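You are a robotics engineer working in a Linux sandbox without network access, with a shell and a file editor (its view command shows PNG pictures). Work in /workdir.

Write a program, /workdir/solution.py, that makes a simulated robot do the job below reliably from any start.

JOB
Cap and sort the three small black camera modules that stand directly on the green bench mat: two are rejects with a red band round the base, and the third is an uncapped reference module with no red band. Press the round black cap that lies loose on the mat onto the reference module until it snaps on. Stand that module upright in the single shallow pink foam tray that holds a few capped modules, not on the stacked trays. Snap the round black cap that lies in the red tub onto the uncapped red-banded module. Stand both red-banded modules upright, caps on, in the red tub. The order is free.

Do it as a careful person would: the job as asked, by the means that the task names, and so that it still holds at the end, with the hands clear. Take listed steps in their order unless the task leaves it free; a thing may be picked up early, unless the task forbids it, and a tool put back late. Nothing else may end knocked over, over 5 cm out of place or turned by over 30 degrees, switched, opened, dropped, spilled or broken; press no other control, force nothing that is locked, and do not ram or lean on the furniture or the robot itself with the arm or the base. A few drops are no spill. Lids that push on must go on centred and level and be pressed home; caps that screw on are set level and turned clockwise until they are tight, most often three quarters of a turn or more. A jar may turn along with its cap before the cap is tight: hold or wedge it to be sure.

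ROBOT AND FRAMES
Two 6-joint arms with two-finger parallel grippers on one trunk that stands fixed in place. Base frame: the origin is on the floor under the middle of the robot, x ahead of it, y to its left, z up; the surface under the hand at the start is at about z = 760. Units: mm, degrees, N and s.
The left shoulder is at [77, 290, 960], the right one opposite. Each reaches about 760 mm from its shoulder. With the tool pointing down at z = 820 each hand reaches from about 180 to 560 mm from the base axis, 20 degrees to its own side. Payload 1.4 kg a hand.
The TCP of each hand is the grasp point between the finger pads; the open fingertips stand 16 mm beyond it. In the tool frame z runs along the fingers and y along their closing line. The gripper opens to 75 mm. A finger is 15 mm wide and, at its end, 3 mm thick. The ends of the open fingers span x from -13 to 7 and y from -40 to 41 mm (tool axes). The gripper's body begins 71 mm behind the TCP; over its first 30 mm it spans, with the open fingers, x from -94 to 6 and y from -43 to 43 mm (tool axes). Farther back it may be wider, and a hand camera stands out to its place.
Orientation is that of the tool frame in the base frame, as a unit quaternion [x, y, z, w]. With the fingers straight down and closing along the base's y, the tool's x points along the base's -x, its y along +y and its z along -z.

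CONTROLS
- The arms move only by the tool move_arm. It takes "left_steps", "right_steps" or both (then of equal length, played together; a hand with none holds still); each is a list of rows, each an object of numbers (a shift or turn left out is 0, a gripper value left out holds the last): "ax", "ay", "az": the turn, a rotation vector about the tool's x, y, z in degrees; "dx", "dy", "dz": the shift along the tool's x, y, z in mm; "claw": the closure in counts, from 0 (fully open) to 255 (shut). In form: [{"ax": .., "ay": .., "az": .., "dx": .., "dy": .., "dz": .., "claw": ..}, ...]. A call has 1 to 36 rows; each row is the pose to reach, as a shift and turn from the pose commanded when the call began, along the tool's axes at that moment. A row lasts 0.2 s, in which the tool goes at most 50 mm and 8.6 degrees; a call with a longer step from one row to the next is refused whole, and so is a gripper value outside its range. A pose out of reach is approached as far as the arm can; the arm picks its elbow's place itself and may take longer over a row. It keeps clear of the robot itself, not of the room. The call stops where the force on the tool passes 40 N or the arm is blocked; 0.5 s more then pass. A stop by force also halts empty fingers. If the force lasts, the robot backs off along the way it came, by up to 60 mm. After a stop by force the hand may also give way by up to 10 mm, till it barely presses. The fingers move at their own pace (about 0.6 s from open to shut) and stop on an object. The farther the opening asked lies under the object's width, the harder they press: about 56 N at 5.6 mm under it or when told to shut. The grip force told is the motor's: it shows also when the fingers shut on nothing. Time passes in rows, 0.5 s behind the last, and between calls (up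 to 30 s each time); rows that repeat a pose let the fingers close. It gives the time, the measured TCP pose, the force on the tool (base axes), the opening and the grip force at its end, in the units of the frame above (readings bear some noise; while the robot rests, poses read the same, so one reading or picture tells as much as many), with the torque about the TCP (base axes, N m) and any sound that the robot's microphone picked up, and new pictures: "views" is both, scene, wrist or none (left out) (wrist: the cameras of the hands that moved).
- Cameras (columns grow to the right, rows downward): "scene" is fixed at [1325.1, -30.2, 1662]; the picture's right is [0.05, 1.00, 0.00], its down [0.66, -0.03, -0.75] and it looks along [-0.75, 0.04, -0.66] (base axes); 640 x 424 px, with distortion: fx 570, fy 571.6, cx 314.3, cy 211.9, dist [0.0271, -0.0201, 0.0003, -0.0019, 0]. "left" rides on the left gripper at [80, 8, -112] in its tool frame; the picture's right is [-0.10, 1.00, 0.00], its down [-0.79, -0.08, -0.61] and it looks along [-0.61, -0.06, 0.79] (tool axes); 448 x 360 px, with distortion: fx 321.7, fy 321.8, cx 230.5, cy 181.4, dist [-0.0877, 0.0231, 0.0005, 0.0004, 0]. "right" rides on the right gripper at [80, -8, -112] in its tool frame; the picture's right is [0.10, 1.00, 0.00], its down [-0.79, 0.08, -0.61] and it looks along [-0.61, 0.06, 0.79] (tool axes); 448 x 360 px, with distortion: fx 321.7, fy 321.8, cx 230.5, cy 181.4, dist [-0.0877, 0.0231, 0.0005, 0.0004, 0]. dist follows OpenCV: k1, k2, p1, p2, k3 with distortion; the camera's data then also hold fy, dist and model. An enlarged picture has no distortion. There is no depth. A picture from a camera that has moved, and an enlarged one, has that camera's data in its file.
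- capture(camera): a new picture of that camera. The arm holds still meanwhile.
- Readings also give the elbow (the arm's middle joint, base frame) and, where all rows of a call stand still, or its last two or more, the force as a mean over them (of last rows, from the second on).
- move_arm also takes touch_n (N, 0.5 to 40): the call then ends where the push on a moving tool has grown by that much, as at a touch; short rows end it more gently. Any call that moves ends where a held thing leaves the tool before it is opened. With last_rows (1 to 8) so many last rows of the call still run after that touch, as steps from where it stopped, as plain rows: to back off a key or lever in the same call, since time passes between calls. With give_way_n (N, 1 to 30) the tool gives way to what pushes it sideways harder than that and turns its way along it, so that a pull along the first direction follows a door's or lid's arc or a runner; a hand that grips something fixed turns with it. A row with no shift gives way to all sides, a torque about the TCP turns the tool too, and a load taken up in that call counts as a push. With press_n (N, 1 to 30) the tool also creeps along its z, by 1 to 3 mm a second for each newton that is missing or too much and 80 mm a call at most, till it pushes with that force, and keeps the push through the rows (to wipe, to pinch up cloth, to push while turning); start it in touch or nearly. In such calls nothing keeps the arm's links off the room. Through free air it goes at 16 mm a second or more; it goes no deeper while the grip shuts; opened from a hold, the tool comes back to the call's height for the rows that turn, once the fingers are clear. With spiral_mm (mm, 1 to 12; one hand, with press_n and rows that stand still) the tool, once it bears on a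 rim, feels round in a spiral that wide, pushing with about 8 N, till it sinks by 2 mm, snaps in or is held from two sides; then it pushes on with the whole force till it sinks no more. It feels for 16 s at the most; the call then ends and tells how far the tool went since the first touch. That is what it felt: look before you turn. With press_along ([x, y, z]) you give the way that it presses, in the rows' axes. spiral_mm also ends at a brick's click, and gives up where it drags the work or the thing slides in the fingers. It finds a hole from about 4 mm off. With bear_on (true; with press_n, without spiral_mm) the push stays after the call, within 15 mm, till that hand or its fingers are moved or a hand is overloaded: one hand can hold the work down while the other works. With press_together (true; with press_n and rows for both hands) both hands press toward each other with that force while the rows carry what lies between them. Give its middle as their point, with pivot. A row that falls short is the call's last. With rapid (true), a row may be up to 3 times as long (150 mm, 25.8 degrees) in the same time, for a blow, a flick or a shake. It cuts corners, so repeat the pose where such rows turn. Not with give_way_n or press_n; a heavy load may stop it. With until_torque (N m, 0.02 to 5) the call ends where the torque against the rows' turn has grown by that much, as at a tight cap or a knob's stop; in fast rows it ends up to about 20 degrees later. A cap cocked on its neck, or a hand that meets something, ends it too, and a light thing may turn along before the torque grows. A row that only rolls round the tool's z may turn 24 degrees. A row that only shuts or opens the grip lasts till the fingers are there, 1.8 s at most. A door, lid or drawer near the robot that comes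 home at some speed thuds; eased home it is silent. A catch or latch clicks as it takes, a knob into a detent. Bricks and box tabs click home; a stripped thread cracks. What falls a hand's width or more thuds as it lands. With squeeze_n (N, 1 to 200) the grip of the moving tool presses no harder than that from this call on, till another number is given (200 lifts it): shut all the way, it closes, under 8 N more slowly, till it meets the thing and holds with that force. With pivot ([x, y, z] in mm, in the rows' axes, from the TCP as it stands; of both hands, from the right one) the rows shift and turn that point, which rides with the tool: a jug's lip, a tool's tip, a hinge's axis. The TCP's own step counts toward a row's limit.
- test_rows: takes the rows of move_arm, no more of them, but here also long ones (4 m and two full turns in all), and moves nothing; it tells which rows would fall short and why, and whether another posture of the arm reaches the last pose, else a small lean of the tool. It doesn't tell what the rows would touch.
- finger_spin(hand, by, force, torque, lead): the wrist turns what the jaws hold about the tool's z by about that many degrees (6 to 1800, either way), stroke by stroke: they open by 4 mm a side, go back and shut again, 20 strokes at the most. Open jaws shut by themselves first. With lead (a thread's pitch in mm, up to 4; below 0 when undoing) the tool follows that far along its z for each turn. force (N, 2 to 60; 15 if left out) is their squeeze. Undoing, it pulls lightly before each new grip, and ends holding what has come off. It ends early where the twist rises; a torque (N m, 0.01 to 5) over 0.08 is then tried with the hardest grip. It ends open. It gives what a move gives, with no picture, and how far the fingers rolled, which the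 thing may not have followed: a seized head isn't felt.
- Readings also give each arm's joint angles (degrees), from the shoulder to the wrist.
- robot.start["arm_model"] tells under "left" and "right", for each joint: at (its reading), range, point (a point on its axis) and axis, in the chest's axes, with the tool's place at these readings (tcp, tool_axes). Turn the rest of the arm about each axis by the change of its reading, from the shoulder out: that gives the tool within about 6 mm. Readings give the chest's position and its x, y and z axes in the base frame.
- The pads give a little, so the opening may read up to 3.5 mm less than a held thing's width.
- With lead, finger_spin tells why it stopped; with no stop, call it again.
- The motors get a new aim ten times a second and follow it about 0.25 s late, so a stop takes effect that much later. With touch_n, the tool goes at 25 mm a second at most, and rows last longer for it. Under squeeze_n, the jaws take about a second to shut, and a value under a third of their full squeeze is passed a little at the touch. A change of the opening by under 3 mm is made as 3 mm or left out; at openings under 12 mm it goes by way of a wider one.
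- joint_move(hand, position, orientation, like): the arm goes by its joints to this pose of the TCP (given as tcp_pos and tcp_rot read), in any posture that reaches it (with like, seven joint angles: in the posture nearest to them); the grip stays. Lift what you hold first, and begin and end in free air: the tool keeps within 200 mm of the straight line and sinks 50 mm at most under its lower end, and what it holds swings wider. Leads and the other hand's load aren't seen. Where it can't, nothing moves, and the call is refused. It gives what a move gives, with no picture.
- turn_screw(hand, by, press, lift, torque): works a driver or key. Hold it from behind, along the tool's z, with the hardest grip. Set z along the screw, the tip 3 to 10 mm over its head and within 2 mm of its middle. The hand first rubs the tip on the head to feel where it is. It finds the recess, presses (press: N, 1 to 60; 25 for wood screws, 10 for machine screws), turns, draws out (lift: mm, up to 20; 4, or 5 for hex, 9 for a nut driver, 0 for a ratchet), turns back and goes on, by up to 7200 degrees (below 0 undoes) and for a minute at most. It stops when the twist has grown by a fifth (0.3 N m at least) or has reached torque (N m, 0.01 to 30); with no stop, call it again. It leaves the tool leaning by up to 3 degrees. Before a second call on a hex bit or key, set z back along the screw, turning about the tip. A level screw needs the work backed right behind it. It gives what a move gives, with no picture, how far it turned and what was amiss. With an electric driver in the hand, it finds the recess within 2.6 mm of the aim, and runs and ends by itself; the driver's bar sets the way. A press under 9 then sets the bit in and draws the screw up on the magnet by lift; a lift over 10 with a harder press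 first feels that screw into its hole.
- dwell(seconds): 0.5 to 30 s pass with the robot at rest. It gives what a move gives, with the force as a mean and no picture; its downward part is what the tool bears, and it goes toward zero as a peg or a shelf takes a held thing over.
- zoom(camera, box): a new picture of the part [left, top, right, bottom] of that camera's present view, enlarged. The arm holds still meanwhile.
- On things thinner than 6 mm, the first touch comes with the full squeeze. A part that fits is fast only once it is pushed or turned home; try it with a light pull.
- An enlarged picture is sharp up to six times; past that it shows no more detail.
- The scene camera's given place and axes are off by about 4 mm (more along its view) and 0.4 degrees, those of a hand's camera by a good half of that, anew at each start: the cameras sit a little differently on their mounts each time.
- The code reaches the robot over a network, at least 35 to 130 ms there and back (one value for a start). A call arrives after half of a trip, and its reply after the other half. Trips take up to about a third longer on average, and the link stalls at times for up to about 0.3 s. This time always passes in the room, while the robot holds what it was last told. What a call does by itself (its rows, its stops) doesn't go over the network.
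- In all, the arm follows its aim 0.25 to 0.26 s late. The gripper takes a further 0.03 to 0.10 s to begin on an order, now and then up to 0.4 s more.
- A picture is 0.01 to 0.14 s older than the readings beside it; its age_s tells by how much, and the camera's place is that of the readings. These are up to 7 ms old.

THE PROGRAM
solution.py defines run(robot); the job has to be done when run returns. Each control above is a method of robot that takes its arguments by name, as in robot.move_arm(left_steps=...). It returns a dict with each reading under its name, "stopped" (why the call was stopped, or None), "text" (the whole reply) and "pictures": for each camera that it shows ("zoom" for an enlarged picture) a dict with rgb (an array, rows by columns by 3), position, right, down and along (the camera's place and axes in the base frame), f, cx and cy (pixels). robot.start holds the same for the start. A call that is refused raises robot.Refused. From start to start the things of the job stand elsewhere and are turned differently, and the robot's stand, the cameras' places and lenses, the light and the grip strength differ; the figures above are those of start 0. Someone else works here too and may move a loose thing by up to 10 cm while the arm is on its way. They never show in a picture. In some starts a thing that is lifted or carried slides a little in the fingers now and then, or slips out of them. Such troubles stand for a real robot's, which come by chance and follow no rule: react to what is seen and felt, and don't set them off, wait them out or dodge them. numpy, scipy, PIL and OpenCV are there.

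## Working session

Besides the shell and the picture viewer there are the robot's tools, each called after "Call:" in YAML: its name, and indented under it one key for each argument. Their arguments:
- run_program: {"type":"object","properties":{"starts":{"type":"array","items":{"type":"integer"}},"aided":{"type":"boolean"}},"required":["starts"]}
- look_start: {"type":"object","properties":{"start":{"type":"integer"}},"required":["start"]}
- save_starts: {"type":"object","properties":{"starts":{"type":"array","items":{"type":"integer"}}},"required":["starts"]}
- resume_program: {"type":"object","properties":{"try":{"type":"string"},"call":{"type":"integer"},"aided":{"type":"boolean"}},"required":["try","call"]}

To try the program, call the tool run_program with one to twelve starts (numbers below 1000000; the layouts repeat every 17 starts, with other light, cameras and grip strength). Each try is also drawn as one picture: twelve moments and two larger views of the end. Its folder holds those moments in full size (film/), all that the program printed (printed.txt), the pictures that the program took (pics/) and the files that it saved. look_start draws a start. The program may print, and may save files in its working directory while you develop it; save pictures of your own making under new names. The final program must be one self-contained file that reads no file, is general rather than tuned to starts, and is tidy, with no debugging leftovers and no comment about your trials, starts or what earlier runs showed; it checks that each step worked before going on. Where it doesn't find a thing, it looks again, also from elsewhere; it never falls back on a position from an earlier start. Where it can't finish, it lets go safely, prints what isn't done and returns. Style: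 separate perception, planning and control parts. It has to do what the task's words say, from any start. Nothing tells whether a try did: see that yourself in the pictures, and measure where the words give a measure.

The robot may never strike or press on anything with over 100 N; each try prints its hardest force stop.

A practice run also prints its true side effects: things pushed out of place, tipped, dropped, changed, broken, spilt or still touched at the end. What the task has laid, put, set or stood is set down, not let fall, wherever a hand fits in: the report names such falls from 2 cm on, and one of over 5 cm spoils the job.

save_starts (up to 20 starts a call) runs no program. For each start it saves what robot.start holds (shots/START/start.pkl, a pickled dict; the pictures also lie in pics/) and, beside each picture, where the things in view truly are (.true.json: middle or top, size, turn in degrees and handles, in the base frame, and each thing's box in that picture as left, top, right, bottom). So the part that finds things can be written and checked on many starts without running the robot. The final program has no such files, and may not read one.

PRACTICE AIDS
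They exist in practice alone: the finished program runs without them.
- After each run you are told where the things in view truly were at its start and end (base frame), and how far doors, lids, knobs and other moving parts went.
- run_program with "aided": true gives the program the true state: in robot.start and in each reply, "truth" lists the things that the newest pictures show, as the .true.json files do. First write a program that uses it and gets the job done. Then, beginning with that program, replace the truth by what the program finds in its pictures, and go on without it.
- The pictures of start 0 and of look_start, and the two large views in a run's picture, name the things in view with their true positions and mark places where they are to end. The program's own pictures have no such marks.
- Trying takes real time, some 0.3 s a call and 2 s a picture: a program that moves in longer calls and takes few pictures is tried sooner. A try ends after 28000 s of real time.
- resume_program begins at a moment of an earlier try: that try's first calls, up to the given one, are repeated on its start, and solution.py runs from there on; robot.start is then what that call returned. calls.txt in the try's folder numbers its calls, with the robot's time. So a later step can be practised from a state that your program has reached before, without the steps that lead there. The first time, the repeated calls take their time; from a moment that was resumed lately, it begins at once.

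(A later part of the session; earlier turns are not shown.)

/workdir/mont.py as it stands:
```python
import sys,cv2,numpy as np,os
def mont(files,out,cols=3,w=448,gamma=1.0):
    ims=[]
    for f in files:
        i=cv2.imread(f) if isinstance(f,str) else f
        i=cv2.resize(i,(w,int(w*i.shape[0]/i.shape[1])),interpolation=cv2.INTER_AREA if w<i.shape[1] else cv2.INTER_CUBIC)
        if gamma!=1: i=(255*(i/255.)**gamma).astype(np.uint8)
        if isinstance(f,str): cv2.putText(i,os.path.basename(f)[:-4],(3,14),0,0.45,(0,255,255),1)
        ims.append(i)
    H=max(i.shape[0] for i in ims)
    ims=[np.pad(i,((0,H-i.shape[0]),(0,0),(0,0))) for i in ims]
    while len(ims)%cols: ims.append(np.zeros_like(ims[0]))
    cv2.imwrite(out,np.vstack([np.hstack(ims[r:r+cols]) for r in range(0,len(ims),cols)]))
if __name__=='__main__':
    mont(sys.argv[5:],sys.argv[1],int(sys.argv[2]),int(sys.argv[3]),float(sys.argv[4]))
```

```bash
cd /workdir && cat src/b_vision.py src/b_survey.py
```

```text
# --------------------------------------------------------------------------------------
# Perception: pictures and outline fitting
# --------------------------------------------------------------------------------------

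class View:
    """A picture together with the camera that took it."""

    def __init__(self, picture):
        self.rgb = picture["rgb"]
        self.eye = np.array(picture["position"], float)
        axes = np.array([picture["right"], picture["down"], picture["along"]], float).T
        self.axes = Rotation.from_matrix(axes).as_matrix()
        self.focal = np.array([picture["f"], picture.get("fy", picture["f"])], float)
        self.centre = np.array([picture["cx"], picture["cy"]], float)
        self.dist = picture.get("dist")
        self.size = np.array(self.rgb.shape[1::-1])
        self._tones = {}

    def project(self, points):
        local = (points - self.eye) @ self.axes
        xy = local[..., :2] / np.maximum(local[..., 2:], 1.0)
        if self.dist is not None:
            k1, k2, p1, p2, k3 = self.dist
            x, y = np.moveaxis(np.clip(xy, -1.3, 1.3), -1, 0)
            r2 = x * x + y * y
            gain = 1 + r2 * (k1 + r2 * (k2 + r2 * k3))
            xy = np.stack([x * gain + 2 * p1 * x * y + p2 * (r2 + 2 * x * x),
                           y * gain + p1 * (r2 + 2 * y * y) + 2 * p2 * x * y], -1)
        return xy * self.focal + self.centre

    def shows(self, points, margin=0):
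        pixels = self.project(points)
        return np.all((pixels >= margin) & (pixels <= self.size - 1 - margin), -1)

    def scale(self, point):
        """Pixels per mm at a point."""
        return self.focal[0] / max((point - self.eye) @ self.axes[:, 2], 1.0)

    def at_height(self, point, z):
        """Where the line of sight through a point crosses the height z."""
        ray = point - self.eye
        return self.eye + ray * (z - self.eye[2]) / ray[2]

    def ground(self, pixel, z):
        """The point at height z that a pixel of an enlarged picture shows."""
        return self.at_height(self.eye + self.axes @ np.r_[(pixel - self.centre) / self.focal, 1], z)

    def tone(self, sigma):
        if sigma not in self._tones:
            self._tones[sigma] = cv2.GaussianBlur(self.rgb.astype(np.float32) + 25, (0, 0), sigma)
        return self._tones[sigma]

    def colours(self, points):
        """The picture's colours at a (rows, columns, 3) grid of points."""
        return sample(self.rgb.astype(np.float32), self.project(points))


def sample(image, pixels):
    pixels = pixels.astype(np.float32)
    return cv2.remap(image, pixels[..., 0], pixels[..., 1], cv2.INTER_LINEAR,
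                     borderMode=cv2.BORDER_REPLICATE)


def edge_normals(view, points, tangents):
    pixels = view.project(points)
    along = unit(view.project(points + 0.1 * tangents) - pixels)
    return pixels, np.c_[-along[:, 1], along[:, 0]]


def find_edges(view, pixels, normals, reach, polarity):
    """Offset (pixels, along the normal) and weight of the likeliest edge near each pixel."""
    sigma = 0.8 if reach < 4 else 1.3
    steps = np.arange(-math.ceil(reach) - 2, math.ceil(reach) + 2.01, 0.5)
    line = pixels[:, None] + normals[:, None] * steps[:, None]
    along = np.c_[normals[:, 1], -normals[:, 0]][:, None]
    profile = sum(sample(view.tone(sigma), line + k * along) for k in (-1.5, 0, 1.5))
    slope = (profile[:, 2:] - profile[:, :-2]) / profile.mean((1, 2))[:, None, None]
    wrong_way = slope.sum(2) * polarity[:, None] < 0
    strength = np.linalg.norm(slope, axis=2) * np.where(wrong_way, 0.1, 1.0)
    before, here, after = strength[:, :-2], strength[:, 1:-1], strength[:, 2:]
    steps = steps[2:-2]
    peak = (here > before) & (here >= after) & (np.abs(steps) <= reach)
    merit = np.where(peak, np.sqrt(here) * np.exp(-0.5 * (steps / (0.6 * reach)) ** 2), 0)
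    best = np.arange(len(pixels)), merit.argmax(1)
    a, b, c = before[best], here[best], after[best]
    found = merit[best] > 0
    offset = steps[best[1]] + 0.25 * (a - c) / np.minimum(a - 2 * b + c, -1e-9)
    contrast = np.where(found, b * sigma, 0)
    return np.where(found, offset, 0), contrast ** 2 / (contrast ** 2 + 0.03 ** 2)


def align_step(view, points, tangents, polarity, motions, reach, stiffness, pull):
    """One robust least-squares step of an outline onto the picture's edges.

    motions holds, for each unknown, how it moves the points; stiffness and pull are
    the prior on the step.  Returns the step and how well each point then lies on an edge.
    """
    pixels, normals = edge_normals(view, points, tangents)
    offset, trust = find_edges(view, pixels, normals, reach, polarity)
    trust = trust * view.shows(points)
    slopes = np.array([((view.project(points + 1e-3 * m) - pixels) * normals).sum(1) * 1e3
                       for m in motions]).T
    step = np.zeros(len(motions))
    for width in (0.6, 0.3, 0.3, 0.3):
        weight = trust / (1 + ((offset - slopes @ step) / (width * reach)) ** 2) ** 2
        step = np.linalg.solve(slopes.T @ (slopes * weight[:, None]) + np.diag(stiffness),
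                               slopes.T @ (weight * offset) + stiffness * pull)
    return step, weight


@dataclass(frozen=True)
class Shape:
    """A round part: its circular edges and its solid profile."""
    rings: tuple             # radius, height, brightness step inward on the near side
    profile: tuple           # radius, height
    plain_rings: tuple       # the rings that are hard to mistake for others
    waist: float             # the height about which the rings lie


CAP = Shape(
    rings=((12.40, 0.0, 0), (12.14, 7.00, 1), (10.91, 7.54, -1), (10.54, 9.98, 0),
           (10.06, 10.67, 1), (9.32, 10.89, 0), (7.31, 10.91, 0), (6.37, 10.97, 0)),
    profile=((12.40, 0.0), (12.14, 7.00), (10.91, 7.54), (10.54, 9.98), (10.06, 10.67),
             (9.32, 10.89)),
    plain_rings=(1, 2), waist=7.0)
MODULE = Shape(
    rings=((12.88, 0.0, 0), (12.92, 7.05, 0), (12.64, 7.10, -1), (11.51, 7.74, -1),
           (11.52, 9.63, 1), (11.11, 10.11, 0)),
    profile=((12.88, 0.0), (12.92, 7.05), (11.51, 7.74), (11.52, 9.63), (11.11, 10.11),
             (10.30, 10.70), (10.30, TURRET_TOP)),
    plain_rings=(0, 1, 2), waist=5.0)


@dataclass
class Fit:
    """A shape at a pose (middle of its foot, and its axis), and how well the picture agrees."""
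    shape: Shape
    foot: np.ndarray
    axis: np.ndarray
    score: float = 0.0

    def frame(self, view):
        """Axes with x toward the camera and z along the part."""
        toward = view.eye - self.foot
        toward = unit(toward - self.axis * (toward @ self.axis))
        return np.c_[toward, np.cross(self.axis, toward), self.axis]

    def varied(self, view, tip=0.0, roll=0.0, nearer=0.0):
        """The pose tilted about its waist and moved along the line of sight."""
        axis = unit(self.frame(view) @ [tip, roll, 1.0])
        foot = self.foot + self.shape.waist * (self.axis - axis)
        return Fit(self.shape, foot + nearer * unit(view.eye - foot), axis)

    def hides(self, view, points, margin):
        """Which of the points lie behind this part."""
        distances = np.r_[0.5, 1, 2, np.arange(3, 48, 1.5)]
        rays = points[:, None] + unit(view.eye - points)[:, None] * distances[:, None]
        local = (rays - self.foot) @ self.frame(view)
        radii, heights = np.array(self.shape.profile).T
        radius = np.interp(local[..., 2], heights, radii + margin, left=0, right=0)
        return (np.hypot(local[..., 0], local[..., 1]) < radius).any(1)

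    def outline(self, view, count, plain=False, behind=None):
        """Visible edge points, their tangents and the expected sign of their contrast."""
        frame, rings = self.frame(view), np.array(self.shape.rings)
        chosen = rings[list(self.shape.plain_rings)] if plain else rings
        angle = np.tile((np.arange(count) + 0.5) * 2 * np.pi / count, len(chosen))
        radius, height, step = np.repeat(chosen, count, 0).T
        polarity = np.where(np.cos(angle) > 0.35, -step, 0)
        tangents = np.c_[-np.sin(angle), np.cos(angle), np.zeros(len(angle))]
        if not plain or 0 in self.shape.plain_rings:
            share = np.tile(np.linspace(0.2, 0.8, 4), 2)[:, None]
            flank = rings[0] * (1 - share) + rings[1] * share
            distance = max((view.eye - self.foot) @ frame[:, 0], 2 * rings[0, 0])
            angle = np.r_[angle, np.repeat([-1, 1], 4) * np.arccos(flank[:, 0] / distance)]
            radius, height = np.r_[radius, flank[:, 0]], np.r_[height, flank[:, 1]]
            polarity = np.r_[polarity, np.zeros(8)]
            tangents = np.r_[tangents, np.tile(UP, (8, 1))]
        points = np.c_[radius * np.cos(angle), radius * np.sin(angle), height] @ frame.T + self.foot
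        seen = ~self.hides(view, points, -0.12)
        if behind is not None:
            seen &= ~behind.hides(view, points, 0.4)
        return points[seen], tangents[seen] @ frame.T, polarity[seen]


def refine(view, fit, reaches, count=64, plain=False, behind=None, axis=None, axis_error=10.0):
    """Draw a fit onto the picture's edges, looking less far (mm) at each round."""
    expected = fit.axis if axis is None else axis
    stiffness = np.array([1e-3] * 3 + [1 / math.radians(axis_error) ** 2] * 2)
    for reach in reaches:
        points, tangents, polarity = fit.outline(view, count, plain, behind)
        if len(points) < count // 3:
            return Fit(fit.shape, fit.foot, fit.axis)
        across = fit.frame(view)[:, :2]
        motions = list(np.eye(3)) + [np.cross(a, points - fit.foot) for a in across.T]
        pull = np.r_[0, 0, 0, np.cross(fit.axis, expected) @ across]
        step, weight = align_step(view, points, tangents, polarity, motions,
                                  max(reach * view.scale(fit.foot), 1.5), stiffness, pull)
        fit = Fit(fit.shape, fit.foot + step[:3], turn(across @ step[3:]) @ fit.axis, weight.mean())
    return fit


def match_outline(view, guess, radius, count, behind=None):
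    """The best few sideways shifts of a guess, by the direction of the picture's edges."""
    scale = view.scale(guess.foot)
    shrink = min(1.0, 3.0 / scale)
    image = cv2.resize(np.log(view.tone(0.8)), None, fx=shrink, fy=shrink,
                       interpolation=cv2.INTER_AREA)
    gx, gy = cv2.Sobel(image, cv2.CV_32F, 1, 0) / 8, cv2.Sobel(image, cv2.CV_32F, 0, 1) / 8
    xx, yy, xy = (gx * gx).sum(2), (gy * gy).sum(2), (gx * gy).sum(2)
    span = int(radius * scale * shrink)
    pad = 2 * span + 1
    straight, slanted = (np.pad(m / (xx + yy + 0.03 ** 2), pad) for m in (xx - yy, 2 * xy))
    points, tangents, _ = guess.outline(view, 48, behind=behind)
    pixels, normals = edge_normals(view, points, tangents)
    pixels = np.round((pixels + 0.5) * shrink - 0.5).astype(int)
    pixels = np.clip(pixels, -span, np.array(image.shape[1::-1]) + span) + pad
    votes = np.zeros((2 * span + 1, 2 * span + 1), np.float32)
    for (u, v), (nx, ny) in zip(pixels, normals):
        window = np.s_[v - span:v + span + 1, u - span:u + span + 1]
        votes += (nx * nx - ny * ny) * straight[window] + 2 * nx * ny * slanted[window]
    found = []
    for _ in range(count):
        v, u = np.unravel_index(votes.argmax(), votes.shape)
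        shift = view.axes[:, :2] @ [u - span, v - span] / (scale * shrink)
        found.append(Fit(guess.shape, guess.foot + shift, guess.axis, votes[v, u] / max(len(pixels), 1)))
        cv2.circle(votes, (int(u), int(v)), 4, -1e3, -1)
    return found


def fit_part(view, guess, radius, behind=None, axis_error=10.0):
    """The pose of a part that lies within radius (mm) of the guess."""
    prior = dict(behind=behind, axis=guess.axis, axis_error=axis_error)
    tips = (-0.08, -0.04, 0.0, 0.04, 0.08) if axis_error > 2 else (0.0,)
    tries = []
    for shifted in match_outline(view, guess, radius, 4, behind):
        for nearer in (-4.0, 4.0):
            rough = refine(view, shifted.varied(view, nearer=nearer), (1.5, 1.2, 0.8, 0.5), 48,
                           plain=True, behind=behind, axis_error=0.1)
            if all(np.linalg.norm(rough.foot - other.foot) > 0.5 for other in tries):
                tries.append(rough)
    best = max((refine(view, rough.varied(view, tip), (0.6, 0.5, 0.4, 0.3), 36, **prior)
                for rough in tries for tip in tips), key=lambda f: f.score)
    changes = [(0, 0, 0), (0, 0, 3), (0, 0, -3)]
    if axis_error > 2:
        changes += [(0.035, 0, 0), (-0.035, 0, 0), (0, 0.035, 0), (0, -0.035, 0)]
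    for _ in range(3):
        last = best.score
        best = max((refine(view, best.varied(view, *change), (0.5, 0.4, 0.35, 0.3, 0.3), **prior)
                    for change in changes), key=lambda f: f.score)
        if best.score < last + 0.03:
            break
    return best


FINGER_OUTLINE = np.array([(5.8, 7.2, -10.0), (6.1, 2.45, 15.5), (5.3, 0.0, 15.9),
                           (-5.4, 0.0, 16.1), (-19.2, 0.0, 0.0)])


def fit_fingers(view, tcp, tool, opening):
    """How far (tool axes) the fingertips appear from where the camera's mount puts them."""
    points, tangents = [], []
    for mirror in ([1, 1, 1], [1, -1, 1]):
        corners = (FINGER_OUTLINE + [0, opening / 2, 0]) * mirror
        for a, b, count in zip(corners, corners[1:], (12, 4, 5, 10)):
            points += [a + (b - a) * (k + 0.75) / (count + 0.5) for k in range(count)]
            tangents += [unit(b - a)] * count
    points, tangents = tcp + np.array(points) @ tool.T, np.array(tangents) @ tool.T
    results = []
    for start in itertools.product((-3.5, 0.0, 3.5), repeat=3):
        shift = np.array(start)
        for reach in (2.2, 1.8, 1.3, 1.0, 0.8, 0.6):
            step, weight = align_step(view, points + tool @ shift, tangents, np.zeros(len(points)),
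                                      tool.T, max(reach * view.scale(tcp), 1.5), np.full(3, 0.05), 0)
            shift = shift + step
        results.append((shift, weight.mean()))
    return max(results, key=lambda r: r[1])


# --------------------------------------------------------------------------------------
# Perception: what stands where on the bench
# --------------------------------------------------------------------------------------

@dataclass(eq=False)
class Thing:
    """A cap (band None) or a module (band "red" or "white"), with or without its cap."""
    foot: np.ndarray
    band: str = None
    has_cap: bool = True
    upright: bool = True

    @property
    def kind(self):
        return (self.band, self.has_cap) if self.upright else None

    @property
    def on_mat(self):
        return self.foot[2] < MAT_Z + 1

    @property
    def height(self):
        return CAP_HEIGHT if self.band is None else CAP_SEAT + CAP_HEIGHT


LOOSE_CAP = None, True
BARE_REFERENCE, CAPPED_REFERENCE = ("white", False), ("white", True)
BARE_REJECT, CAPPED_REJECT = ("red", False), ("red", True)


@dataclass(eq=False)
class Box:
    """An open rectangular container that stands on the mat."""
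< truncated lines 313-314 >
...float
    rim: float
    floor: float
    wall: float
    taper: float             # how much the foot lies inside the rim
    foot: np.ndarray = None
    yaw: float = 0.0
    score: float = 0.0

    @property
    def axes(self):
        return np.c_[heading(self.yaw), heading(self.yaw + 90), UP]

    def outside(self, points):
        """How far points lie outside the rim, seen from above (below 0: inside)."""
        local = np.abs((points - self.foot) @ self.axes)[..., :2]
        return (local - [self.length / 2, self.width / 2]).max(-1)

    def corners(self):
        signs = np.array([[1, 1, 0], [1, -1, 0], [-1, -1, 0], [-1, 1, 0]])
        half = np.array([self.length / 2, self.width / 2, 0])
        return self.foot + np.r_[signs * (half - self.taper), signs * half + UP * self.rim] @ self.axes.T


TUB = Box(length=110, width=90, rim=35, floor=4, wall=6, taper=2)
TRAY = Box(length=435, width=380, rim=30, floor=8, wall=18, taper=0)


def redness(colours):
    return (colours[..., 0] - colours[..., 1:].max(-1)) / (colours.sum(-1) + 15)


def greenness(colours):
    return (2 * colours[..., 1] - colours[..., 0] - colours[..., 2]) / (colours.sum(-1) + 15)


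def ground_grid(low, high, step, z):
    x, y = np.meshgrid(np.arange(low[0], high[0] + 1e-6, step), np.arange(low[1], high[1] + 1e-6, step),
                       indexing="ij")
    return np.stack([x, y, np.full_like(x, z)], -1)


def find_box(view, model, low, high, yaws, least_redness=0.06):
    """The container's pose, with its middle between low and high, whose outline is red inside only."""
    colours = cv2.GaussianBlur(view.rgb.astype(np.float32), (0, 0), 0.6)
    red = np.clip((redness(colours) - least_redness) * 15, 0, 1)
    green = np.clip(-redness(colours) * 30, 0, 1) * np.clip(greenness(colours) * 30, 0, 1)
    half = np.array([model.length / 2, model.width / 2, 0])
    normals = np.repeat([[1, 0, 0], [0, 1, 0], [-1, 0, 0], [0, -1, 0]], 12, 0)
    rim = half * (normals + np.cross(UP, normals) * np.tile(np.linspace(-0.92, 0.92, 12), 4)[:, None])

    def tints(points):
        return np.moveaxis(sample(np.dstack([red, green]), view.project(points)), -1, 0) * view.shows(points)

    for step in (10.0, 3.0, 1.0):
        middles = ground_grid(low, high, step, low[2]).reshape(-1, 1, 3)
        gap = step + 2 / view.scale(middles.mean((0, 1)))
        best = replace(model, score=-1e9)
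        for yaw in yaws:
            axes = replace(model, yaw=yaw).axes
            outward, points = normals @ axes.T, middles + rim @ axes.T
            wall_seen = (((view.eye - points) * outward).sum(-1) > 0)[..., None]
            edge = points + np.where(wall_seen, -model.taper * outward, UP * model.rim)
            red_inside, green_inside = tints(edge - gap * outward)
            green_outside = tints(edge + gap * outward)[1]
            filling = tints(middles + 0.6 * rim @ axes.T + UP * model.rim)[0]
            scores = (0.8 * red_inside * green_outside - green_inside + 0.2 * filling).mean(1)
            k = scores.argmax()
            if scores[k] > best.score:
                best = replace(model, foot=middles[k, 0], yaw=yaw, score=scores[k])
        low, high = best.foot - [1.5 * step, 1.5 * step, 0], best.foot + [1.5 * step, 1.5 * step, 0]
        yaws = best.yaw + np.linspace(-1.5, 1.5, 9) * math.degrees(step / half[0])
    return best


def band_colours(view, module, beyond=False):
    """The colours on the near side of a module's band, or on the ground beyond it."""
    angle, height = np.meshgrid(np.radians(np.linspace(-60, 60, 25)), np.linspace(1.5, 5.5, 4))
    radial, height = np.stack([np.cos(angle), np.sin(angle), 0 * angle], -1), height[..., None]
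    radius = MODULE.rings[0][0]
    points = (radius + 2 + height) * radial if beyond else radius * radial + height * UP
    return view.colours(module.foot + points @ module.frame(view).T)


def band_colour(view, module):
    """"red" or "white" if a module at this pose over the mat shows its band, else None."""
    band, around = band_colours(view, module), band_colours(view, module, beyond=True)
    if np.mean(redness(band) > 0.15) > 0.5:
        return "red"
    pale = (band.min(-1) > 1.4 * np.median(around.min(-1))) & (band.min(-1) > 0.7 * band.max(-1))
    return "white" if pale.mean() > 0.5 else None


def shows_floor(colours, on_mat):
    """Which colours are those of the green mat or, if not on_mat, of a red or pink floor."""
    if on_mat:
        green = greenness(colours)
        return green > 0.3 * np.median(np.r_[0.04, green[green > 0.04]])
    red = redness(colours)
    bright = colours[..., 0] > 0.5 * np.median(np.r_[0, colours[red > 0.025][:, 0]])
    return red > np.where(bright, 0.025, 0.4)


def find_blobs(view, z, boxes=(), inside=None):
    """Points at height z where compact patches lie: on the mat beside boxes, or inside one."""
    scale = view.scale(view.ground(view.size / 2, z))
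    colours = cv2.GaussianBlur(view.rgb.astype(np.float32), (0, 0), scale)
    area = np.full(colours.shape[:2], inside is None, np.uint8)
    for box in boxes if inside is None else [inside]:
        outline = cv2.convexHull(view.project(box.corners()).astype(np.int32))
        cv2.fillConvexPoly(area, outline, int(box is inside))
    area = cv2.erode(area, disc(2 * scale))
    foreign = (~shows_floor(colours, inside is None)).astype(np.uint8)
    foreign = cv2.morphologyEx(foreign, cv2.MORPH_CLOSE, disc(3 * scale))
    shade = np.log(view.tone(0.8).sum(-1))
    edges = np.hypot(cv2.Sobel(shade, cv2.CV_32F, 1, 0), cv2.Sobel(shade, cv2.CV_32F, 0, 1)) / 8
    depth = cv2.distanceTransform(np.pad(foreign & area, 1), cv2.DIST_L2, 5)[1:-1, 1:-1] / scale
    rows, columns = np.indices(depth.shape)
    found = []
    while depth.max() > 5.5:
        v, u = np.unravel_index(depth.argmax(), depth.shape)
        distance = np.hypot(rows - v, columns - u) / scale
        ring = (np.abs(distance - 27) < 5) & (area > 0)
        if ring.any() and foreign[ring].mean() < 0.33 and np.quantile(edges[distance < 13], 0.85) > 0.06:
            found.append(view.ground((u, v), z + 7) - 7 * UP)
        depth[distance < max(19, depth[v, u])] = 0
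    return found


def disc(radius):
    return cv2.getStructuringElement(cv2.MORPH_ELLIPSE, (2 * int(radius) + 1,) * 2)


def enlarge(robot, camera, view, point, radius):
    """An enlarged picture, from a camera placed as in view, of a ball round the point."""
    half_height = np.clip(radius * view.scale(point), view.size[1] / 12, view.size[1] / 2)
    half = half_height * view.size / view.size[1]
    return enlarge_box(robot, camera, np.clip(view.project(point), half, view.size - half), half)


def enlarge_box(robot, camera, middle, half):
    box = [int(round(v)) for v in np.r_[middle - half, middle + half]]
    return View(robot.zoom(camera=camera, box=box)["pictures"]["zoom"])


def identify(view, point, axis_error=0.1):
    """The thing that an enlarged picture shows at a point of the mat."""
    cap, module = (fit_part(view, Fit(shape, point, UP), 13, axis_error=axis_error) for shape in (CAP, MODULE))
    band = band_colour(view, module)
    note("   ident", point, cap.score, module.score, band, band_colour(view, Fit(MODULE, cap.foot - CAP_SEAT * UP, UP)), keep("ident", view, a=cap, b=module))  #DBG
    if band and module.score > 0.18 and cap.score < 0.8 * module.score:
        return Thing(view.at_height(module.foot, point[2]), band, has_cap=False)
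    if cap.score > 0.24:
        under = Fit(MODULE, cap.foot - CAP_SEAT * UP, UP)
        band = band_colour(view, under)
        return Thing(view.at_height((under if band else cap).foot, point[2]), band)
    return Thing(point, upright=False)


def identify_inside(view, point, box):
    """The thing that a hand camera's enlarged picture shows at a point of a container's floor."""
    cap = fit_part(view, Fit(CAP, point + CAP_SEAT / 2 * UP, UP), 13)
    note("   inside", point, cap.foot - point, cap.score, np.degrees(cap.axis[:2]), keep("inside", view, a=cap))  #DBG
    if cap.score < GOOD_FIT or angle_between(cap.axis, UP) > 12:
        return Thing(point, upright=False)
    if box.length == TUB.length and cap.foot[2] < point[2] + CAP_SEAT / 2:
        return Thing(np.r_[cap.foot[:2], point[2]])
    band = band_colours(view, Fit(MODULE, cap.foot - CAP_SEAT * cap.axis, cap.axis))
    floor = view.colours(point + 22 * np.array([[heading(a) for a in range(0, 360, 10)]]))
    pale = np.median(band[..., 1]) > 0.6 * np.median(floor[..., 1]) and np.median(redness(band)) < 0.25
    note("   inside band", np.median(band, (0, 1)), np.median(floor, (0, 1)), np.median(redness(band)))  #DBG
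    return Thing(np.r_[cap.foot[:2], point[2]], "white" if pale else "red" if box.length == TUB.length else "black")


def outline_of(thing, foot, axis):
    """The part by which a thing is found: its cap, if it has one."""
    if not thing.has_cap:
        return Fit(MODULE, foot, axis)
    return Fit(CAP, foot + (CAP_SEAT if thing.band else 0.0) * axis, axis)


def likely_feet(view, thing, foot, radius, behind):
    """The few places within radius of a point where the picture looks most like a thing."""
    rated = []
    for shift in ground_grid([-radius, -radius], [radius, radius], radius / 2.5, 0.0).reshape(-1, 3):
        if np.linalg.norm(shift) <= radius and view.shows(foot + shift):
            guess = outline_of(thing, foot + shift, UP)
            match = match_outline(view, guess, radius / 3.5, 1, behind)[0]
            rated.append((match.score, np.r_[view.at_height(match.foot, guess.foot[2])[:2], foot[2]]))
    return distinct([place for _, place in sorted(rated, key=lambda pair: -pair[0])], 12, 3)


def distinct(points, gap, count):
    """The first few of some points that keep a gap from one another."""
    chosen = []
    for point in points:
        if all(apart(point, other) > gap for other in chosen):
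            chosen.append(point)
        if len(chosen) == count:
            break
    return chosen


def locate(view, thing, foot, axis, behind=None, axis_error=10.0, by_band=False):
    """The pose of a known thing within some millimetres of where it is expected, or None."""
    guess = outline_of(thing, foot, axis)
    fit = fit_part(view, guess, 8, behind, axis_error)
    found = Fit(MODULE, fit.foot - np.linalg.norm(guess.foot - foot) * fit.axis, fit.axis, fit.score)
    band = band_colour(view, found if thing.band else replace(found, foot=fit.foot - CAP_SEAT * fit.axis))
    note("   locate", thing.band, thing.has_cap, found.foot, "off", found.foot - foot, "tilt", np.degrees(fit.axis - axis)[:2], fit.score, band, keep("locate", view, a=fit))  #DBG
    return found if fit.score >= GOOD_FIT and (band == thing.band or not by_band) else None


def is_bare(view, spot, on_mat, radius):
    """Whether the picture shows only the mat, or a container's floor, round a spot."""
    points = spot + ground_grid([-radius, -radius], [radius, radius], 2.0, 0.0)
    inside = (np.linalg.norm(points - spot, axis=-1) <= radius) & view.shows(points)
    bare = shows_floor(cv2.blur(view.colours(points), (2, 2)), on_mat)[inside]
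    note("   bare", spot, inside.sum(), bare.mean(), keep("bare", view, spot=spot))  #DBG
    return inside.sum() > radius ** 2 / 2 and bare.mean() > 0.9


class Bench:
    """The tub, the tray and the things on the mat, as the scene camera sees them."""

    LOW = np.array([140.0, -420.0, MAT_Z])       # the part of the bench that the arms serve
    HIGH = np.array([520.0, 330.0, MAT_Z])

    def __init__(self, robot):
        self.view = View(robot.capture(camera="scene")["pictures"]["scene"])
        keep("scene", self.view)  #DBG
        self.tub = find_box(self.view, TUB, self.LOW, self.HIGH, np.arange(0, 180, 15), least_redness=0.27)
        self.tray = find_box(self.view, TRAY, self.LOW + [350, 120, 0], self.HIGH + [340, 0, 0],
                             np.arange(-18, 19, 3))
        if min(self.tub.score, self.tray.score) < 0.15:
            raise Trouble("the tub or the tray is not to be seen")
        self.things = []
        for point in self.blobs(robot):
            if all(apart(point, thing.foot) > 16 for thing in self.things):
                thing = identify(enlarge(robot, "scene", self.view, point, 60), point)
                if all(apart(thing.foot, other.foot) > 12 for other in self.things):
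                    self.things.append(thing)
        note("survey", self.tub.foot, self.tub.yaw, self.tub.score, self.tray.foot, self.tray.yaw, self.tray.score, [(t.foot[:2].round().tolist(), t.band, t.has_cap, t.upright) for t in self.things])  #DBG

    def blobs(self, robot):
        """Points of the mat where something may stand, from enlarged pictures that tile it."""
        view, area = self.view, ground_grid(self.LOW, self.HIGH, 20, MAT_Z).reshape(-1, 3)
        area = area[view.shows(area) & (self.tray.outside(area) > 0)]
        pixels, scale = view.project(area), view.scale(area.mean(0))
        half = view.size / 2 * min(scale / 1.3, 1.0)
        while len(pixels) > 6:
            middles = np.clip(pixels, half, view.size - half)
            shown = np.all(np.abs(pixels - middles[:, None]) < half - 18 * scale, -1)
            if not shown.any():
                break
            best = shown.sum(1).argmax()
            pixels = pixels[~shown[best]]
            tile = enlarge_box(robot, "scene", middles[best], half)
            keep("tile", tile)  #DBG
            yield from filter(self.serves, find_blobs(tile, MAT_Z, (self.tub, self.tray)))

    def shows(self, robot, module):
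        """Whether the scene camera sees a capped module at its place."""
        if not self.view.shows(module.foot, margin=10):
            return False
        view = enlarge(robot, "scene", self.view, module.foot, 60)
        fit = fit_part(view, outline_of(module, module.foot, UP), 25, axis_error=0.1)
        note("   shows", fit.foot - module.foot, fit.score, keep("shows", view, a=fit))  #DBG
        return fit.score > 0.2

    def serves(self, point):
        return np.all((point >= self.LOW)[:2] & (point <= self.HIGH)[:2])

    @property
    def boxes(self):
        """The containers and the room along the tray's left side, where the tall stack stands."""
        stack = replace(self.tray, length=self.tray.length + 240, rim=200, wall=self.tray.width,
                        foot=self.tray.foot + (self.tray.width + 15) * self.tray.axes[:, 1])
        return self.tub, self.tray, stack

    def box_at(self, point):
        return next((box for box in (self.tub, self.tray) if box.outside(point) < 0), None)

    def mat_share(self, point, radius):
        """How much of a circle round a point shows the green mat."""
        ring = point + radius * np.array([[heading(a) for a in range(0, 360, 10)]])
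        return np.mean((greenness(self.view.colours(ring)) > 0.02) & self.view.shows(ring))

    def find(self, *kinds):
        return [thing for thing in self.things if thing.kind in kinds]
```

```bash
cd /workdir && cat src/c_chain.py src/c_plan.py; cat ed.py showrec.py truth.py
```

```text
# --------------------------------------------------------------------------------------
# Planning
# --------------------------------------------------------------------------------------

class Chain:
    """The kinematics of one arm."""

    JOINTS = [0, 1, 3, 4, 5, 6]
    WEIGHTS = np.array([1.0, 1.0, 1.0, 4.0, 4.0, 4.0])

    def __init__(self, start, side):
        model = start["arm_model"][side]
        chest, origin = np.array(start["chest axes"], float), np.array(start["chest position"], float)
        self.home = np.array(model["at"])[self.JOINTS]
        self.limits = np.array(model["range"])[self.JOINTS].T
        self.points = np.array(model["point"])[self.JOINTS] @ chest + origin
        self.axes = unit(np.array(model["axis"])[self.JOINTS] @ chest)
        self.tcp = np.array(model["tcp"]) @ chest + origin
        self.tool = Rotation.from_matrix((np.array(model["tool_axes"]) @ chest).T).as_matrix()
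        self.shoulder = self.points[0]

    def forward(self, joints):
        """The TCP, the tool's axes and their change (mm, degrees) per degree of each joint."""
        rotation, shift, points, axes = np.eye(3), np.zeros(3), [], []
        for axis, point, angle in zip(self.axes, self.points, np.radians(joints - self.home)):
            points.append(rotation @ point + shift)
            axes.append(rotation @ axis)
            rotation = rotation @ turn(axis * angle)
            shift = points[-1] - rotation @ point
        tcp, axes = rotation @ self.tcp + shift, np.array(axes)
        jacobian = np.r_[np.radians(np.cross(axes, tcp - np.array(points))).T, axes.T]
        return tcp, rotation @ self.tool, jacobian

    def solve(self, position, tool, joints):
        """Joint angles for a pose, and by how much they miss it."""
        for _ in range(60):
            tcp, axes, jacobian = self.forward(joints)
            error = np.r_[position - tcp, np.degrees(turn_vector(tool @ axes.T))] * self.WEIGHTS
            if np.abs(error).max() < 0.01:
                break
            jacobian = jacobian * self.WEIGHTS[:, None]
            step = np.linalg.solve(jacobian.T @ jacobian + 0.01 * np.eye(6), jacobian.T @ error)
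            joints = np.clip(joints + step * min(1.0, 15 / max(np.abs(step).max(), 1e-9)), *self.limits)
        return joints, np.linalg.norm(error)

    def torques(self, joints, force):
        """Joint torques (N m) that make the TCP push with a force."""
        return np.degrees(self.forward(joints)[2][:3]).T @ force / 1000

    def between(self, a, b):
        """Poses from joint angles a (left out) to b, in steps that a row allows."""
        (p, r, _), (q, s, _) = self.forward(a), self.forward(b)
        rows = math.ceil(max(np.linalg.norm(q - p) / 46,
                             math.degrees(np.linalg.norm(turn_vector(s @ r.T))) / 8, 1))
        return [self.forward(a + (b - a) * k / rows)[:2] for k in range(1, rows)] + [(q, s)]

    def bearing(self, point):
        return math.degrees(math.atan2(*(point - self.shoulder)[1::-1]))


def tool_axes(yaw, pitch=0.0):
    """Fingers down, the camera looking out along yaw, the fingers tipped that way by pitch."""
    return turn(math.radians(yaw) * UP) @ turn([0, -math.radians(pitch), 0]) @ np.diag([-1.0, 1.0, -1.0])


HANDY_REACH = 480.0      # from the shoulder, with the fingers nearly straight down
TRAY_PITCH = 34.0        # the fingers lean this far to reach into the tray ...
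TRAY_REACH = 608.0       # ... and then get this far
GRASP_OPENING = 42.0
RELEASE_OPENING = 35.0

# corners of a finger (x, y outward from the pad, z) and of the gripper's body, in the tool's axes
FINGER_HULL = np.array([(x, y, z) for back, thick, z in ((-6, 3, 16), (-19, 5, 0), (-30, 7, -10), (-42, 9, -22))
                        for x in (6, back / 2, back) for y in (0, thick)], float)
BODY_HULL = np.array(list(itertools.product((-94, -50, 6), (-45, -15, 15, 45), [-71])), float)


def reach(chain, point):
    return apart(point, chain.shoulder)


def awkwardness(chain, *points):
    """How far the worst of some points lies from where the arm works best."""
    return max(abs(reach(chain, point) - 320) for point in points)


def strain(chain, point, pitch):
    """How far a point lies outside the ring in which the arm works well with its fingers so pitched."""
    return max(250 + 4.5 * pitch - reach(chain, point), reach(chain, point) - 440 - 3 * pitch, 0)


def least_pitch(chain, *points):
    """How far the fingers must lean out so that the elbow stays bent at all the points."""
    return float(np.clip((max(reach(chain, point) for point in points) - 435) / 4, 0, 25))


def grasp_point(thing, foot, tool):
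    """Where the TCP must be to take a thing by its cap or, failing that, by its base."""
    if thing.band and thing.has_cap:
        return foot + (CAP_SEAT + 3.5) * UP - 11 * tool[:, 2]
    return foot + (3.5 + 5.4 * abs(tool[2, 0])) * UP - 13.2 * tool[:, 2]


def room(points, things, boxes):
    """The least sideways distance from some points to the things and walls at their height."""
    gaps = [np.full(len(points), 1e3)]
    for thing in things:
        gap = np.linalg.norm((points - thing.foot)[:, :2], axis=1) - (13 if thing.upright else 20)
        gaps.append(np.maximum(gap, 2 * (points[:, 2] - thing.foot[2] - thing.height)))
    for box in boxes:
        gap = np.abs(box.outside(points) + box.wall / 2) - box.wall / 2
        gaps.append(np.maximum(gap, 2 * (points[:, 2] - box.foot[2] - box.rim)))
    return np.min(gaps)


def hand_points(tcp, tool, opening):
    finger = FINGER_HULL + [0, opening / 2, 0]
    return tcp + np.r_[finger, finger * [1, -1, 1], BODY_HULL] @ tool.T


def can_pose(chain, position, tool):
    """Whether the joints reach a pose without coming near their ends."""
    joints = chain.home.copy()
    joints[0] += chain.axes[0, 2] * (chain.bearing(position) - chain.bearing(chain.tcp))
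    joints, miss = chain.solve(position, tool, joints)
    return miss < 0.5 and np.all((joints > chain.limits[0] + 4) & (joints < chain.limits[1] - 4))


def rated_poses(chain, thing, pitch, opening, things, boxes):
    """Poses of the hand at a thing, rated high where they are straight out and leave the fingers room."""
    others = [other for other in things if apart(other.foot, thing.foot) > 8]
    options = []
    for twist in np.arange(-90, 91, 7.5):
        tool = tool_axes(chain.bearing(thing.foot) + twist, pitch)
        tcp = grasp_point(thing, thing.foot, tool)
        gap = room(hand_points(tcp, tool, opening), others, boxes)
        options.append((min(gap, 13) - abs(twist) / 20, tcp, tool))
    return sorted(options, key=lambda option: -option[0])


def grasp_options(chain, thing, pitch, opening, bench):
    for _, tcp, tool in rated_poses(chain, thing, pitch, opening, bench.things, bench.boxes):
        if can_pose(chain, tcp, tool) and can_pose(chain, tcp + 55 * UP, tool):
            yield tcp, tool


def mat_spots(bench, near, cost):
    """Places on the bare mat, the best first; cost rates a place for the arms."""
    rated = []
    for spot in ground_grid(bench.LOW + [125, 0, 0], bench.HIGH, 12, MAT_Z).reshape(-1, 3):
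        gap = min([apart(spot, thing.foot) - 13 for thing in bench.things]
                  + [box.outside(spot) - margin for box, margin in zip(bench.boxes, (0, 10, 40))])
        if gap > 26:
            rated.append((cost(spot) + 4 * max(55 - gap, 0) + 0.1 * apart(spot, near), spot))
    ordered = (spot for _, spot in sorted(rated, key=lambda pair: pair[0]))
    return distinct((spot for spot in ordered if bench.mat_share(spot, 30) > 0.7), 30, 6)


def tray_spots(chain, tray):
    """Places on the tray's floor in an arm's reach, those deepest in its open middle first."""
    local = ground_grid([-140, -110], [40, 110], 5, tray.floor).reshape(-1, 3)
    x, y = np.abs(local[:, :2]).T
    spots = tray.foot + local[np.argsort(np.maximum(x + 15, y) + 0.2 * (x + y))] @ tray.axes.T
    return distinct((spot for spot in spots if reach(chain, spot) <= TRAY_REACH), 35, 3)


def tub_spots(chain, module, pitch, bench):
    """Places on the tub's floor with most room; the first module goes to one end."""
    tub = bench.tub
    others = [thing for thing in bench.things if bench.box_at(thing.foot) is tub]
    rated = []
    for x, y in itertools.product((-24, -13, 0, 13, 24), (-14, 0, 14)) if others else ((-24, 0), (24, 0)):
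        spot = tub.foot + tub.axes @ [x, y, tub.floor]
        rating = rated_poses(chain, replace(module, foot=spot), pitch, RELEASE_OPENING, others, [tub])[0][0]
        gap = room(spot[None], others, [tub]) - 13
        if gap > 4:
            rated.append((min(rating, gap) + 0.05 * (rating + gap), spot))
    return distinct([spot for _, spot in sorted(rated, key=lambda pair: -pair[0])], 20, 2)


def lookout(chain, point):
    """A pose of the empty hand from which its camera sees the bench round a point."""
    bearing = chain.bearing(point)
    distance = np.clip(reach(chain, point) - 15, 250, 520)
    position = np.r_[(chain.shoulder + distance * heading(bearing))[:2], MAT_Z + TIP + 75]
    position[0] = max(position[0], 260)
    return position, tool_axes(bearing, least_pitch(chain, position))


def carry_height(start, goal, boxes):
    """How high over the mat the lowest part of hand or load must travel."""
    way = np.linspace(start, goal, 20)
    return 46.0 if any(box.outside(way).min() < 45 for box in boxes) else 36.0


def sub(f,a,b,n=1):
    s=open(f).read(); assert a in s,(f,a); open(f,'w').write(s.replace(a,b) if n==0 else s.replace(a,b,n))
def between(f,a,b,new):
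    s=open(f).read(); i=s.index(a); j=s.index(b,i+1) if b else len(s); open(f,'w').write(s[:i]+new+s[j:])
exec(open('/workdir/env.py').read())
def show(run, ids, out, cols=3, w=600, draw=True, gamma=0.7):
    ims=[]; cache={}
    for i in ids:
        r=run
        if isinstance(i,tuple): r,i=i
        R=cache.setdefault(r,None) or pickle.load(open(f'{r}/rec.pkl','rb')); cache[r]=R
        _,tag,d,kw=R[i]; v=mkview(d); im=cv2.resize(v.rgb[...,::-1].copy(),None,fx=2,fy=2,interpolation=cv2.INTER_CUBIC)
        if draw:
            for k,f in kw.items():
                pts=None
                if isinstance(f,dict) and 'shape' in f: pts=Fit(globals()[f['shape']],f['foot'],f['axis']).outline(v,40)[0]
                elif k=='box': pts=np.concatenate([np.linspace(f[4+j],f[4+(j+1)%4],40) for j in range(4)])
                elif k=='spot': pts=f+15*np.array([heading(a) for a in range(0,360,10)])
                if pts is not None and len(pts):
                    for p in v.project(pts): cv2.circle(im,(int(round(p[0]*2+.5)),int(round(p[1]*2+.5))),2,(0,255,255) if k!='b' else (255,128,0),-1)
        cv2.putText(im,f'{r.split("/")[-1]} {i} {tag}',(5,30),0,1,(255,255,255),2); ims.append(im)
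    mont(ims,out,cols,w,gamma)
if __name__=='__main__':
    ids=[(glob.glob('runs/*_start'+x.split(':')[0])and sorted(glob.glob('runs/*_start'+x.split(':')[0]))[-1],int(x.split(':')[1])) if ':' in x else int(x) for x in sys.argv[2].split(',')]
    cols=int(sys.argv[3]) if len(sys.argv)>3 else 3
    show(sys.argv[1],ids,'/tmp/v.png',cols=cols,w=min(600,1600//cols),draw=len(sys.argv)<=4)
import pickle,sys,numpy as np
R=pickle.load(open(sys.argv[1]+'/rec.pkl','rb')); t0,t1=float(sys.argv[2]),float(sys.argv[3])
for r in R:
    if r[0]=='move' and t0<=r[3]['time_s']<=t1:
        d=r[3]; p=np.array(d[r[1]+'_tcp_pos']); T=d.get('truth') or []
        T=T['things'] if isinstance(T,dict) else T
        near=[t for t in T if 'centre' in t and 'tub' not in t['name'] and np.hypot(*(np.array(t['centre'][:2])-p[:2]))<float(sys.argv[4]) ]
        print(d['time_s'],p.round(1),d[r[1]+'_wrist_force'],d[r[1]+'_width'],[l for l in d['text'].split('\n') if 'heard' in l],[(t['name'][:5],[int(c) for c in t['centre']],int(t['yaw']),t['tilt']) for t in near])
```

```bash
cd /workdir && grep -v "    mv" runs/013_start2/dbg.txt | cut -c1-220 | head -50
```

```text
   ident [ 290.87 -150.96  760.  ] 0.43 0.33 None red 4
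   ident [340.31 -34.02 760.  ] 0.18 0.43 red None 5
   ident [ 315.78 -112.98  760.  ] 0.2 0.36 white None 6
   ident [351.22  96.49 760.  ] 0.45 0.3 None None 7
   ident [ 177.69 -186.89  760.  ] 0.07 0.08 None None 12
   ident [ 179.11 -318.19  760.  ] 0.07 0.08 white None 13
survey [ 296.5 -307.5  760. ] 6.01 0.8 [662.5  63.5 760. ] 2.41 0.53 [([291.0, -151.0], 'red', True, True), ([340.0, -30.0], 'red', False, True), ([316.0, -111.0], 'white', False, True), ([351.0, 98.0], None, True, True)
   locate white False [ 301.64 -144.49  759.68] off [-0.68  0.78 -0.32] tilt [ 0.09 -0.48] 0.44 None 17
   locate white False [ 323.43 -105.65  760.51] off [-0.4  -0.6   0.51] tilt [ 0.26 -0.32] 0.59 None 18
   locate white False [313.74 -85.75 754.76] off [-0.64 -1.85 -5.24] tilt [1.87 3.06] 0.07 None 19
SETBACK a thing is not where it was seen
   ident [ 291.36 -151.67  760.  ] 0.43 0.32 None red 23
   ident [341.65 -33.27 760.  ] 0.17 0.4 red None 24
   ident [351.22  96.49 760.  ] 0.45 0.3 None None 25
   ident [ 321.41 -114.89  760.  ] 0.23 0.36 white None 26
   ident [ 181.31 -320.39  760.  ] 0.06 0.08 white None 31
   ident [ 180.32 -186.16  760.  ] 0.06 0.07 None white 32
survey [ 296.5 -307.5  760. ] 4.84 0.81 [655.5  62.5 760. ] 3.3 0.52 [([291.0, -151.0], 'red', True, True), ([340.0, -30.0], 'red', False, True), ([351.0, 98.0], None, True, True), ([316.0, -111.0], 'white', False, True)
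   locate white False [ 301.71 -144.36  759.8 ] off [ 0.98  0.15 -0.2 ] tilt [-0.02 -0.56] 0.44 None 36
   locate white False [ 323.5  -105.56  760.64] off [-0.81 -0.87  0.64] tilt [ 0.15 -0.32] 0.56 None 37
   locate white False [316.02 -80.96 747.05] off [  2.44   4.56 -12.95] tilt [-3.85 -3.32] 0.08 None 38
SETBACK a thing is not where it was seen
   ident [ 291.36 -151.67  760.  ] 0.43 0.32 None red 42
   ident [340.98 -33.64 760.  ] 0.19 0.42 red None 43
   ident [351.22  96.49 760.  ] 0.45 0.3 None None 44
   ident [ 322.53 -115.27  760.  ] 0.23 0.36 white None 45
   ident [ 182.28 -320.75  760.  ] 0.06 0.09 white None 50
   ident [ 182.1  -185.44  760.  ] 0.06 0.07 None None 51
survey [ 296.5 -307.5  760. ] 6.01 0.82 [663.5  63.5 760. ] 3.0 0.52 [([291.0, -151.0], 'red', True, True), ([340.0, -30.0], 'red', False, True), ([351.0, 98.0], None, True, True), ([316.0, -111.0], 'white', False, True)
   locate white False [ 301.88 -144.57  759.55] off [-0.52  1.07 -0.45] tilt [ 0.04 -0.43] 0.44 None 55
   locate white False [ 323.67 -105.63  760.58] off [-0.49  0.24  0.58] tilt [ 0.31 -0.3 ] 0.57 None 56
   locate white False [314.73 -83.7  757.29] off [ 0.57  0.48 -2.71] tilt [-0.15 -5.29] 0.07 None 57
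SETBACK a thing is not where it was seen
   ident [ 290.87 -150.96  760.  ] 0.42 0.33 None red 61
   ident [340.98 -33.64 760.  ] 0.18 0.43 red None 62
   ident [351.22  96.49 760.  ] 0.45 0.31 None None 63
   ident [ 321.41 -114.89  760.  ] 0.22 0.35 white None 64
   ident [ 180.73 -319.01  760.  ] 0.07 0.08 white None 69
   ident [ 180.17 -186.51  760.  ] 0.06 0.07 None None 70
survey [ 296.5 -307.5  760. ] 4.84 0.81 [663.5  63.5 760. ] 3.0 0.52 [([291.0, -151.0], 'red', True, True), ([340.0, -30.0], 'red', False, True), ([351.0, 98.0], None, True, True), ([316.0, -111.0], 'white', False, True)
   locate white False [ 301.99 -144.52  759.73] off [ 1.16  1.11 -0.27] tilt [ 0.01 -0.53] 0.46 None 74
   locate white False [ 323.68 -105.75  760.66] off [-0.62 -0.99  0.66] tilt [ 0.21 -0.25] 0.57 None 75
   locate white False [311.52 -86.42 762.61] off [-2.29 -1.18  2.61] tilt [-2.31 -3.74] 0.09 None 76
SETBACK a thing is not where it was seen
   ident [ 290.87 -150.96  760.  ] 0.43 0.33 None red 80
   ident [339.64 -34.39 760.  ] 0.16 0.41 red None 81
   ident [351.22  96.49 760.  ] 0.45 0.3 None None 82
   ident [ 322.53 -115.27  760.  ] 0.23 0.36 white None 83
   ident [ 180.17 -186.51  760.  ] 0.07 0.08 None None 88
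   ident [ 181.25 -319.59  760.  ] 0.06 0.07 white None 89
```

```bash
cd /workdir && grep -n "SETBACK" runs/013_start10/dbg.txt | head -3; awk '/SETBACK/{exit} {print}' runs/013_start10/dbg.txt | tail -14 | cut -c1-330
```

```text
83:SETBACK the left arm stopped short: out of reach
85:SETBACK it found no way there; nothing moved
87:SETBACK it found no way there; nothing moved
    mv l 67.0 [233.8 -16.9 828.1] err [-0.2  0.  -1.8] [ 0.2  0.  -0. ] F [ 0.1  0.5 -1.5] w 24.8
    mv l 68.2 [273.9 -66.3 836.1] err [0.1 0.5 0.7] [-0.1 -0.2 -0.4] F [-4.8  5.9 -0.6] w 24.8
   bare [265.67 -53.6  764.84] 317 1.0 64
   locate white True [274.38 -66.12 809.55] off [ 0.14 -0.04  0.04] tilt [0.06 0.4 ] 0.46 white 65
   hold [-0.57  0.25 27.24] [ 0.01 -0.   -1.  ] 24.8
    mv l 70.2 [265.4 -53.5 804.1] err [-2.2 -0.9  0. ] [ 0.1 -0.1  0. ] F [0.  0.3 0.8] w 24.8
   locate white True [263.37 -54.5  776.62] off [-0.18 -0.06 -0.23] tilt [ 0.  -0.1] 0.45 white 67
   hold [-0.52  0.07 27.48] [ 0.01 -0.   -1.  ] 24.8
    mv l 72.0 [265.5 -53.4 787.3] err [-0.4 -0.6  4.3] [-0.  -0.1  0.1] F [-0.6 -0.2  3.7] w 24.8
   down at [-0.41 -0.63 -0.72] [-0.06  0.04]
    mv l 72.8 [265.1 -54.  791.9] err [-0.3  0.4  0.4] [ 0.2  0.  -0. ] F [-2.7  4.1  1.7] w 24.8
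    mv l 75.8 [265.2 -54.  822.2] err [ 0.9 -0.4  1. ] [-0.3  0.   0.1] F [-0.3 -0.3 -1.4] w 34.6
   locate white True [265.35 -53.86 766.  ] off [0.08 0.36 1.88] tilt [0.53 0.03] 0.47 white 72
   !! 77.5 ["left hand out of reach, approached as far as the arm can: row 4 (row 4: the arm would meet the robot's body; short by 16.0 mm and 2.0 degrees)"] None
```

```bash
cd /workdir && python showrec.py runs/013_start2 16,17,18 3; cat env.py; grep "mv" runs/013_start2/dbg.txt | head -3
```

```text
import pickle,numpy as np,sys,json,time,glob
for _f in ('a_head','b_vision','b_survey'): exec(compile(open(f'/workdir/src/{_f}.py').read(),_f,'exec'))
from mont import mont
np.set_printoptions(suppress=True,precision=2,linewidth=200)
def mkview(d):
    v=View.__new__(View); v.__dict__.update(d); v._tones={}; return v
    mv l 2.8 [230.2 329.9 930. ] err [-1.3  1.   0.1] [ 0.5 -0.  -0. ] F [ 0.4 -2.7  2.8] w 75.1
    mv r 4.8 [ 230.  -330.1  930. ] err [-0.9 -0.9  1.1] [-0.5 -0.2  0.2] F [4.  0.9 1.8] w 75.1
    mv r 13.8 [ 316.1 -110.8  838. ] err [-0.4  0.5 -0.1] [ 0.3  0.2 -0.1] F [-6.  -4.5  0.5] w 75.1
```

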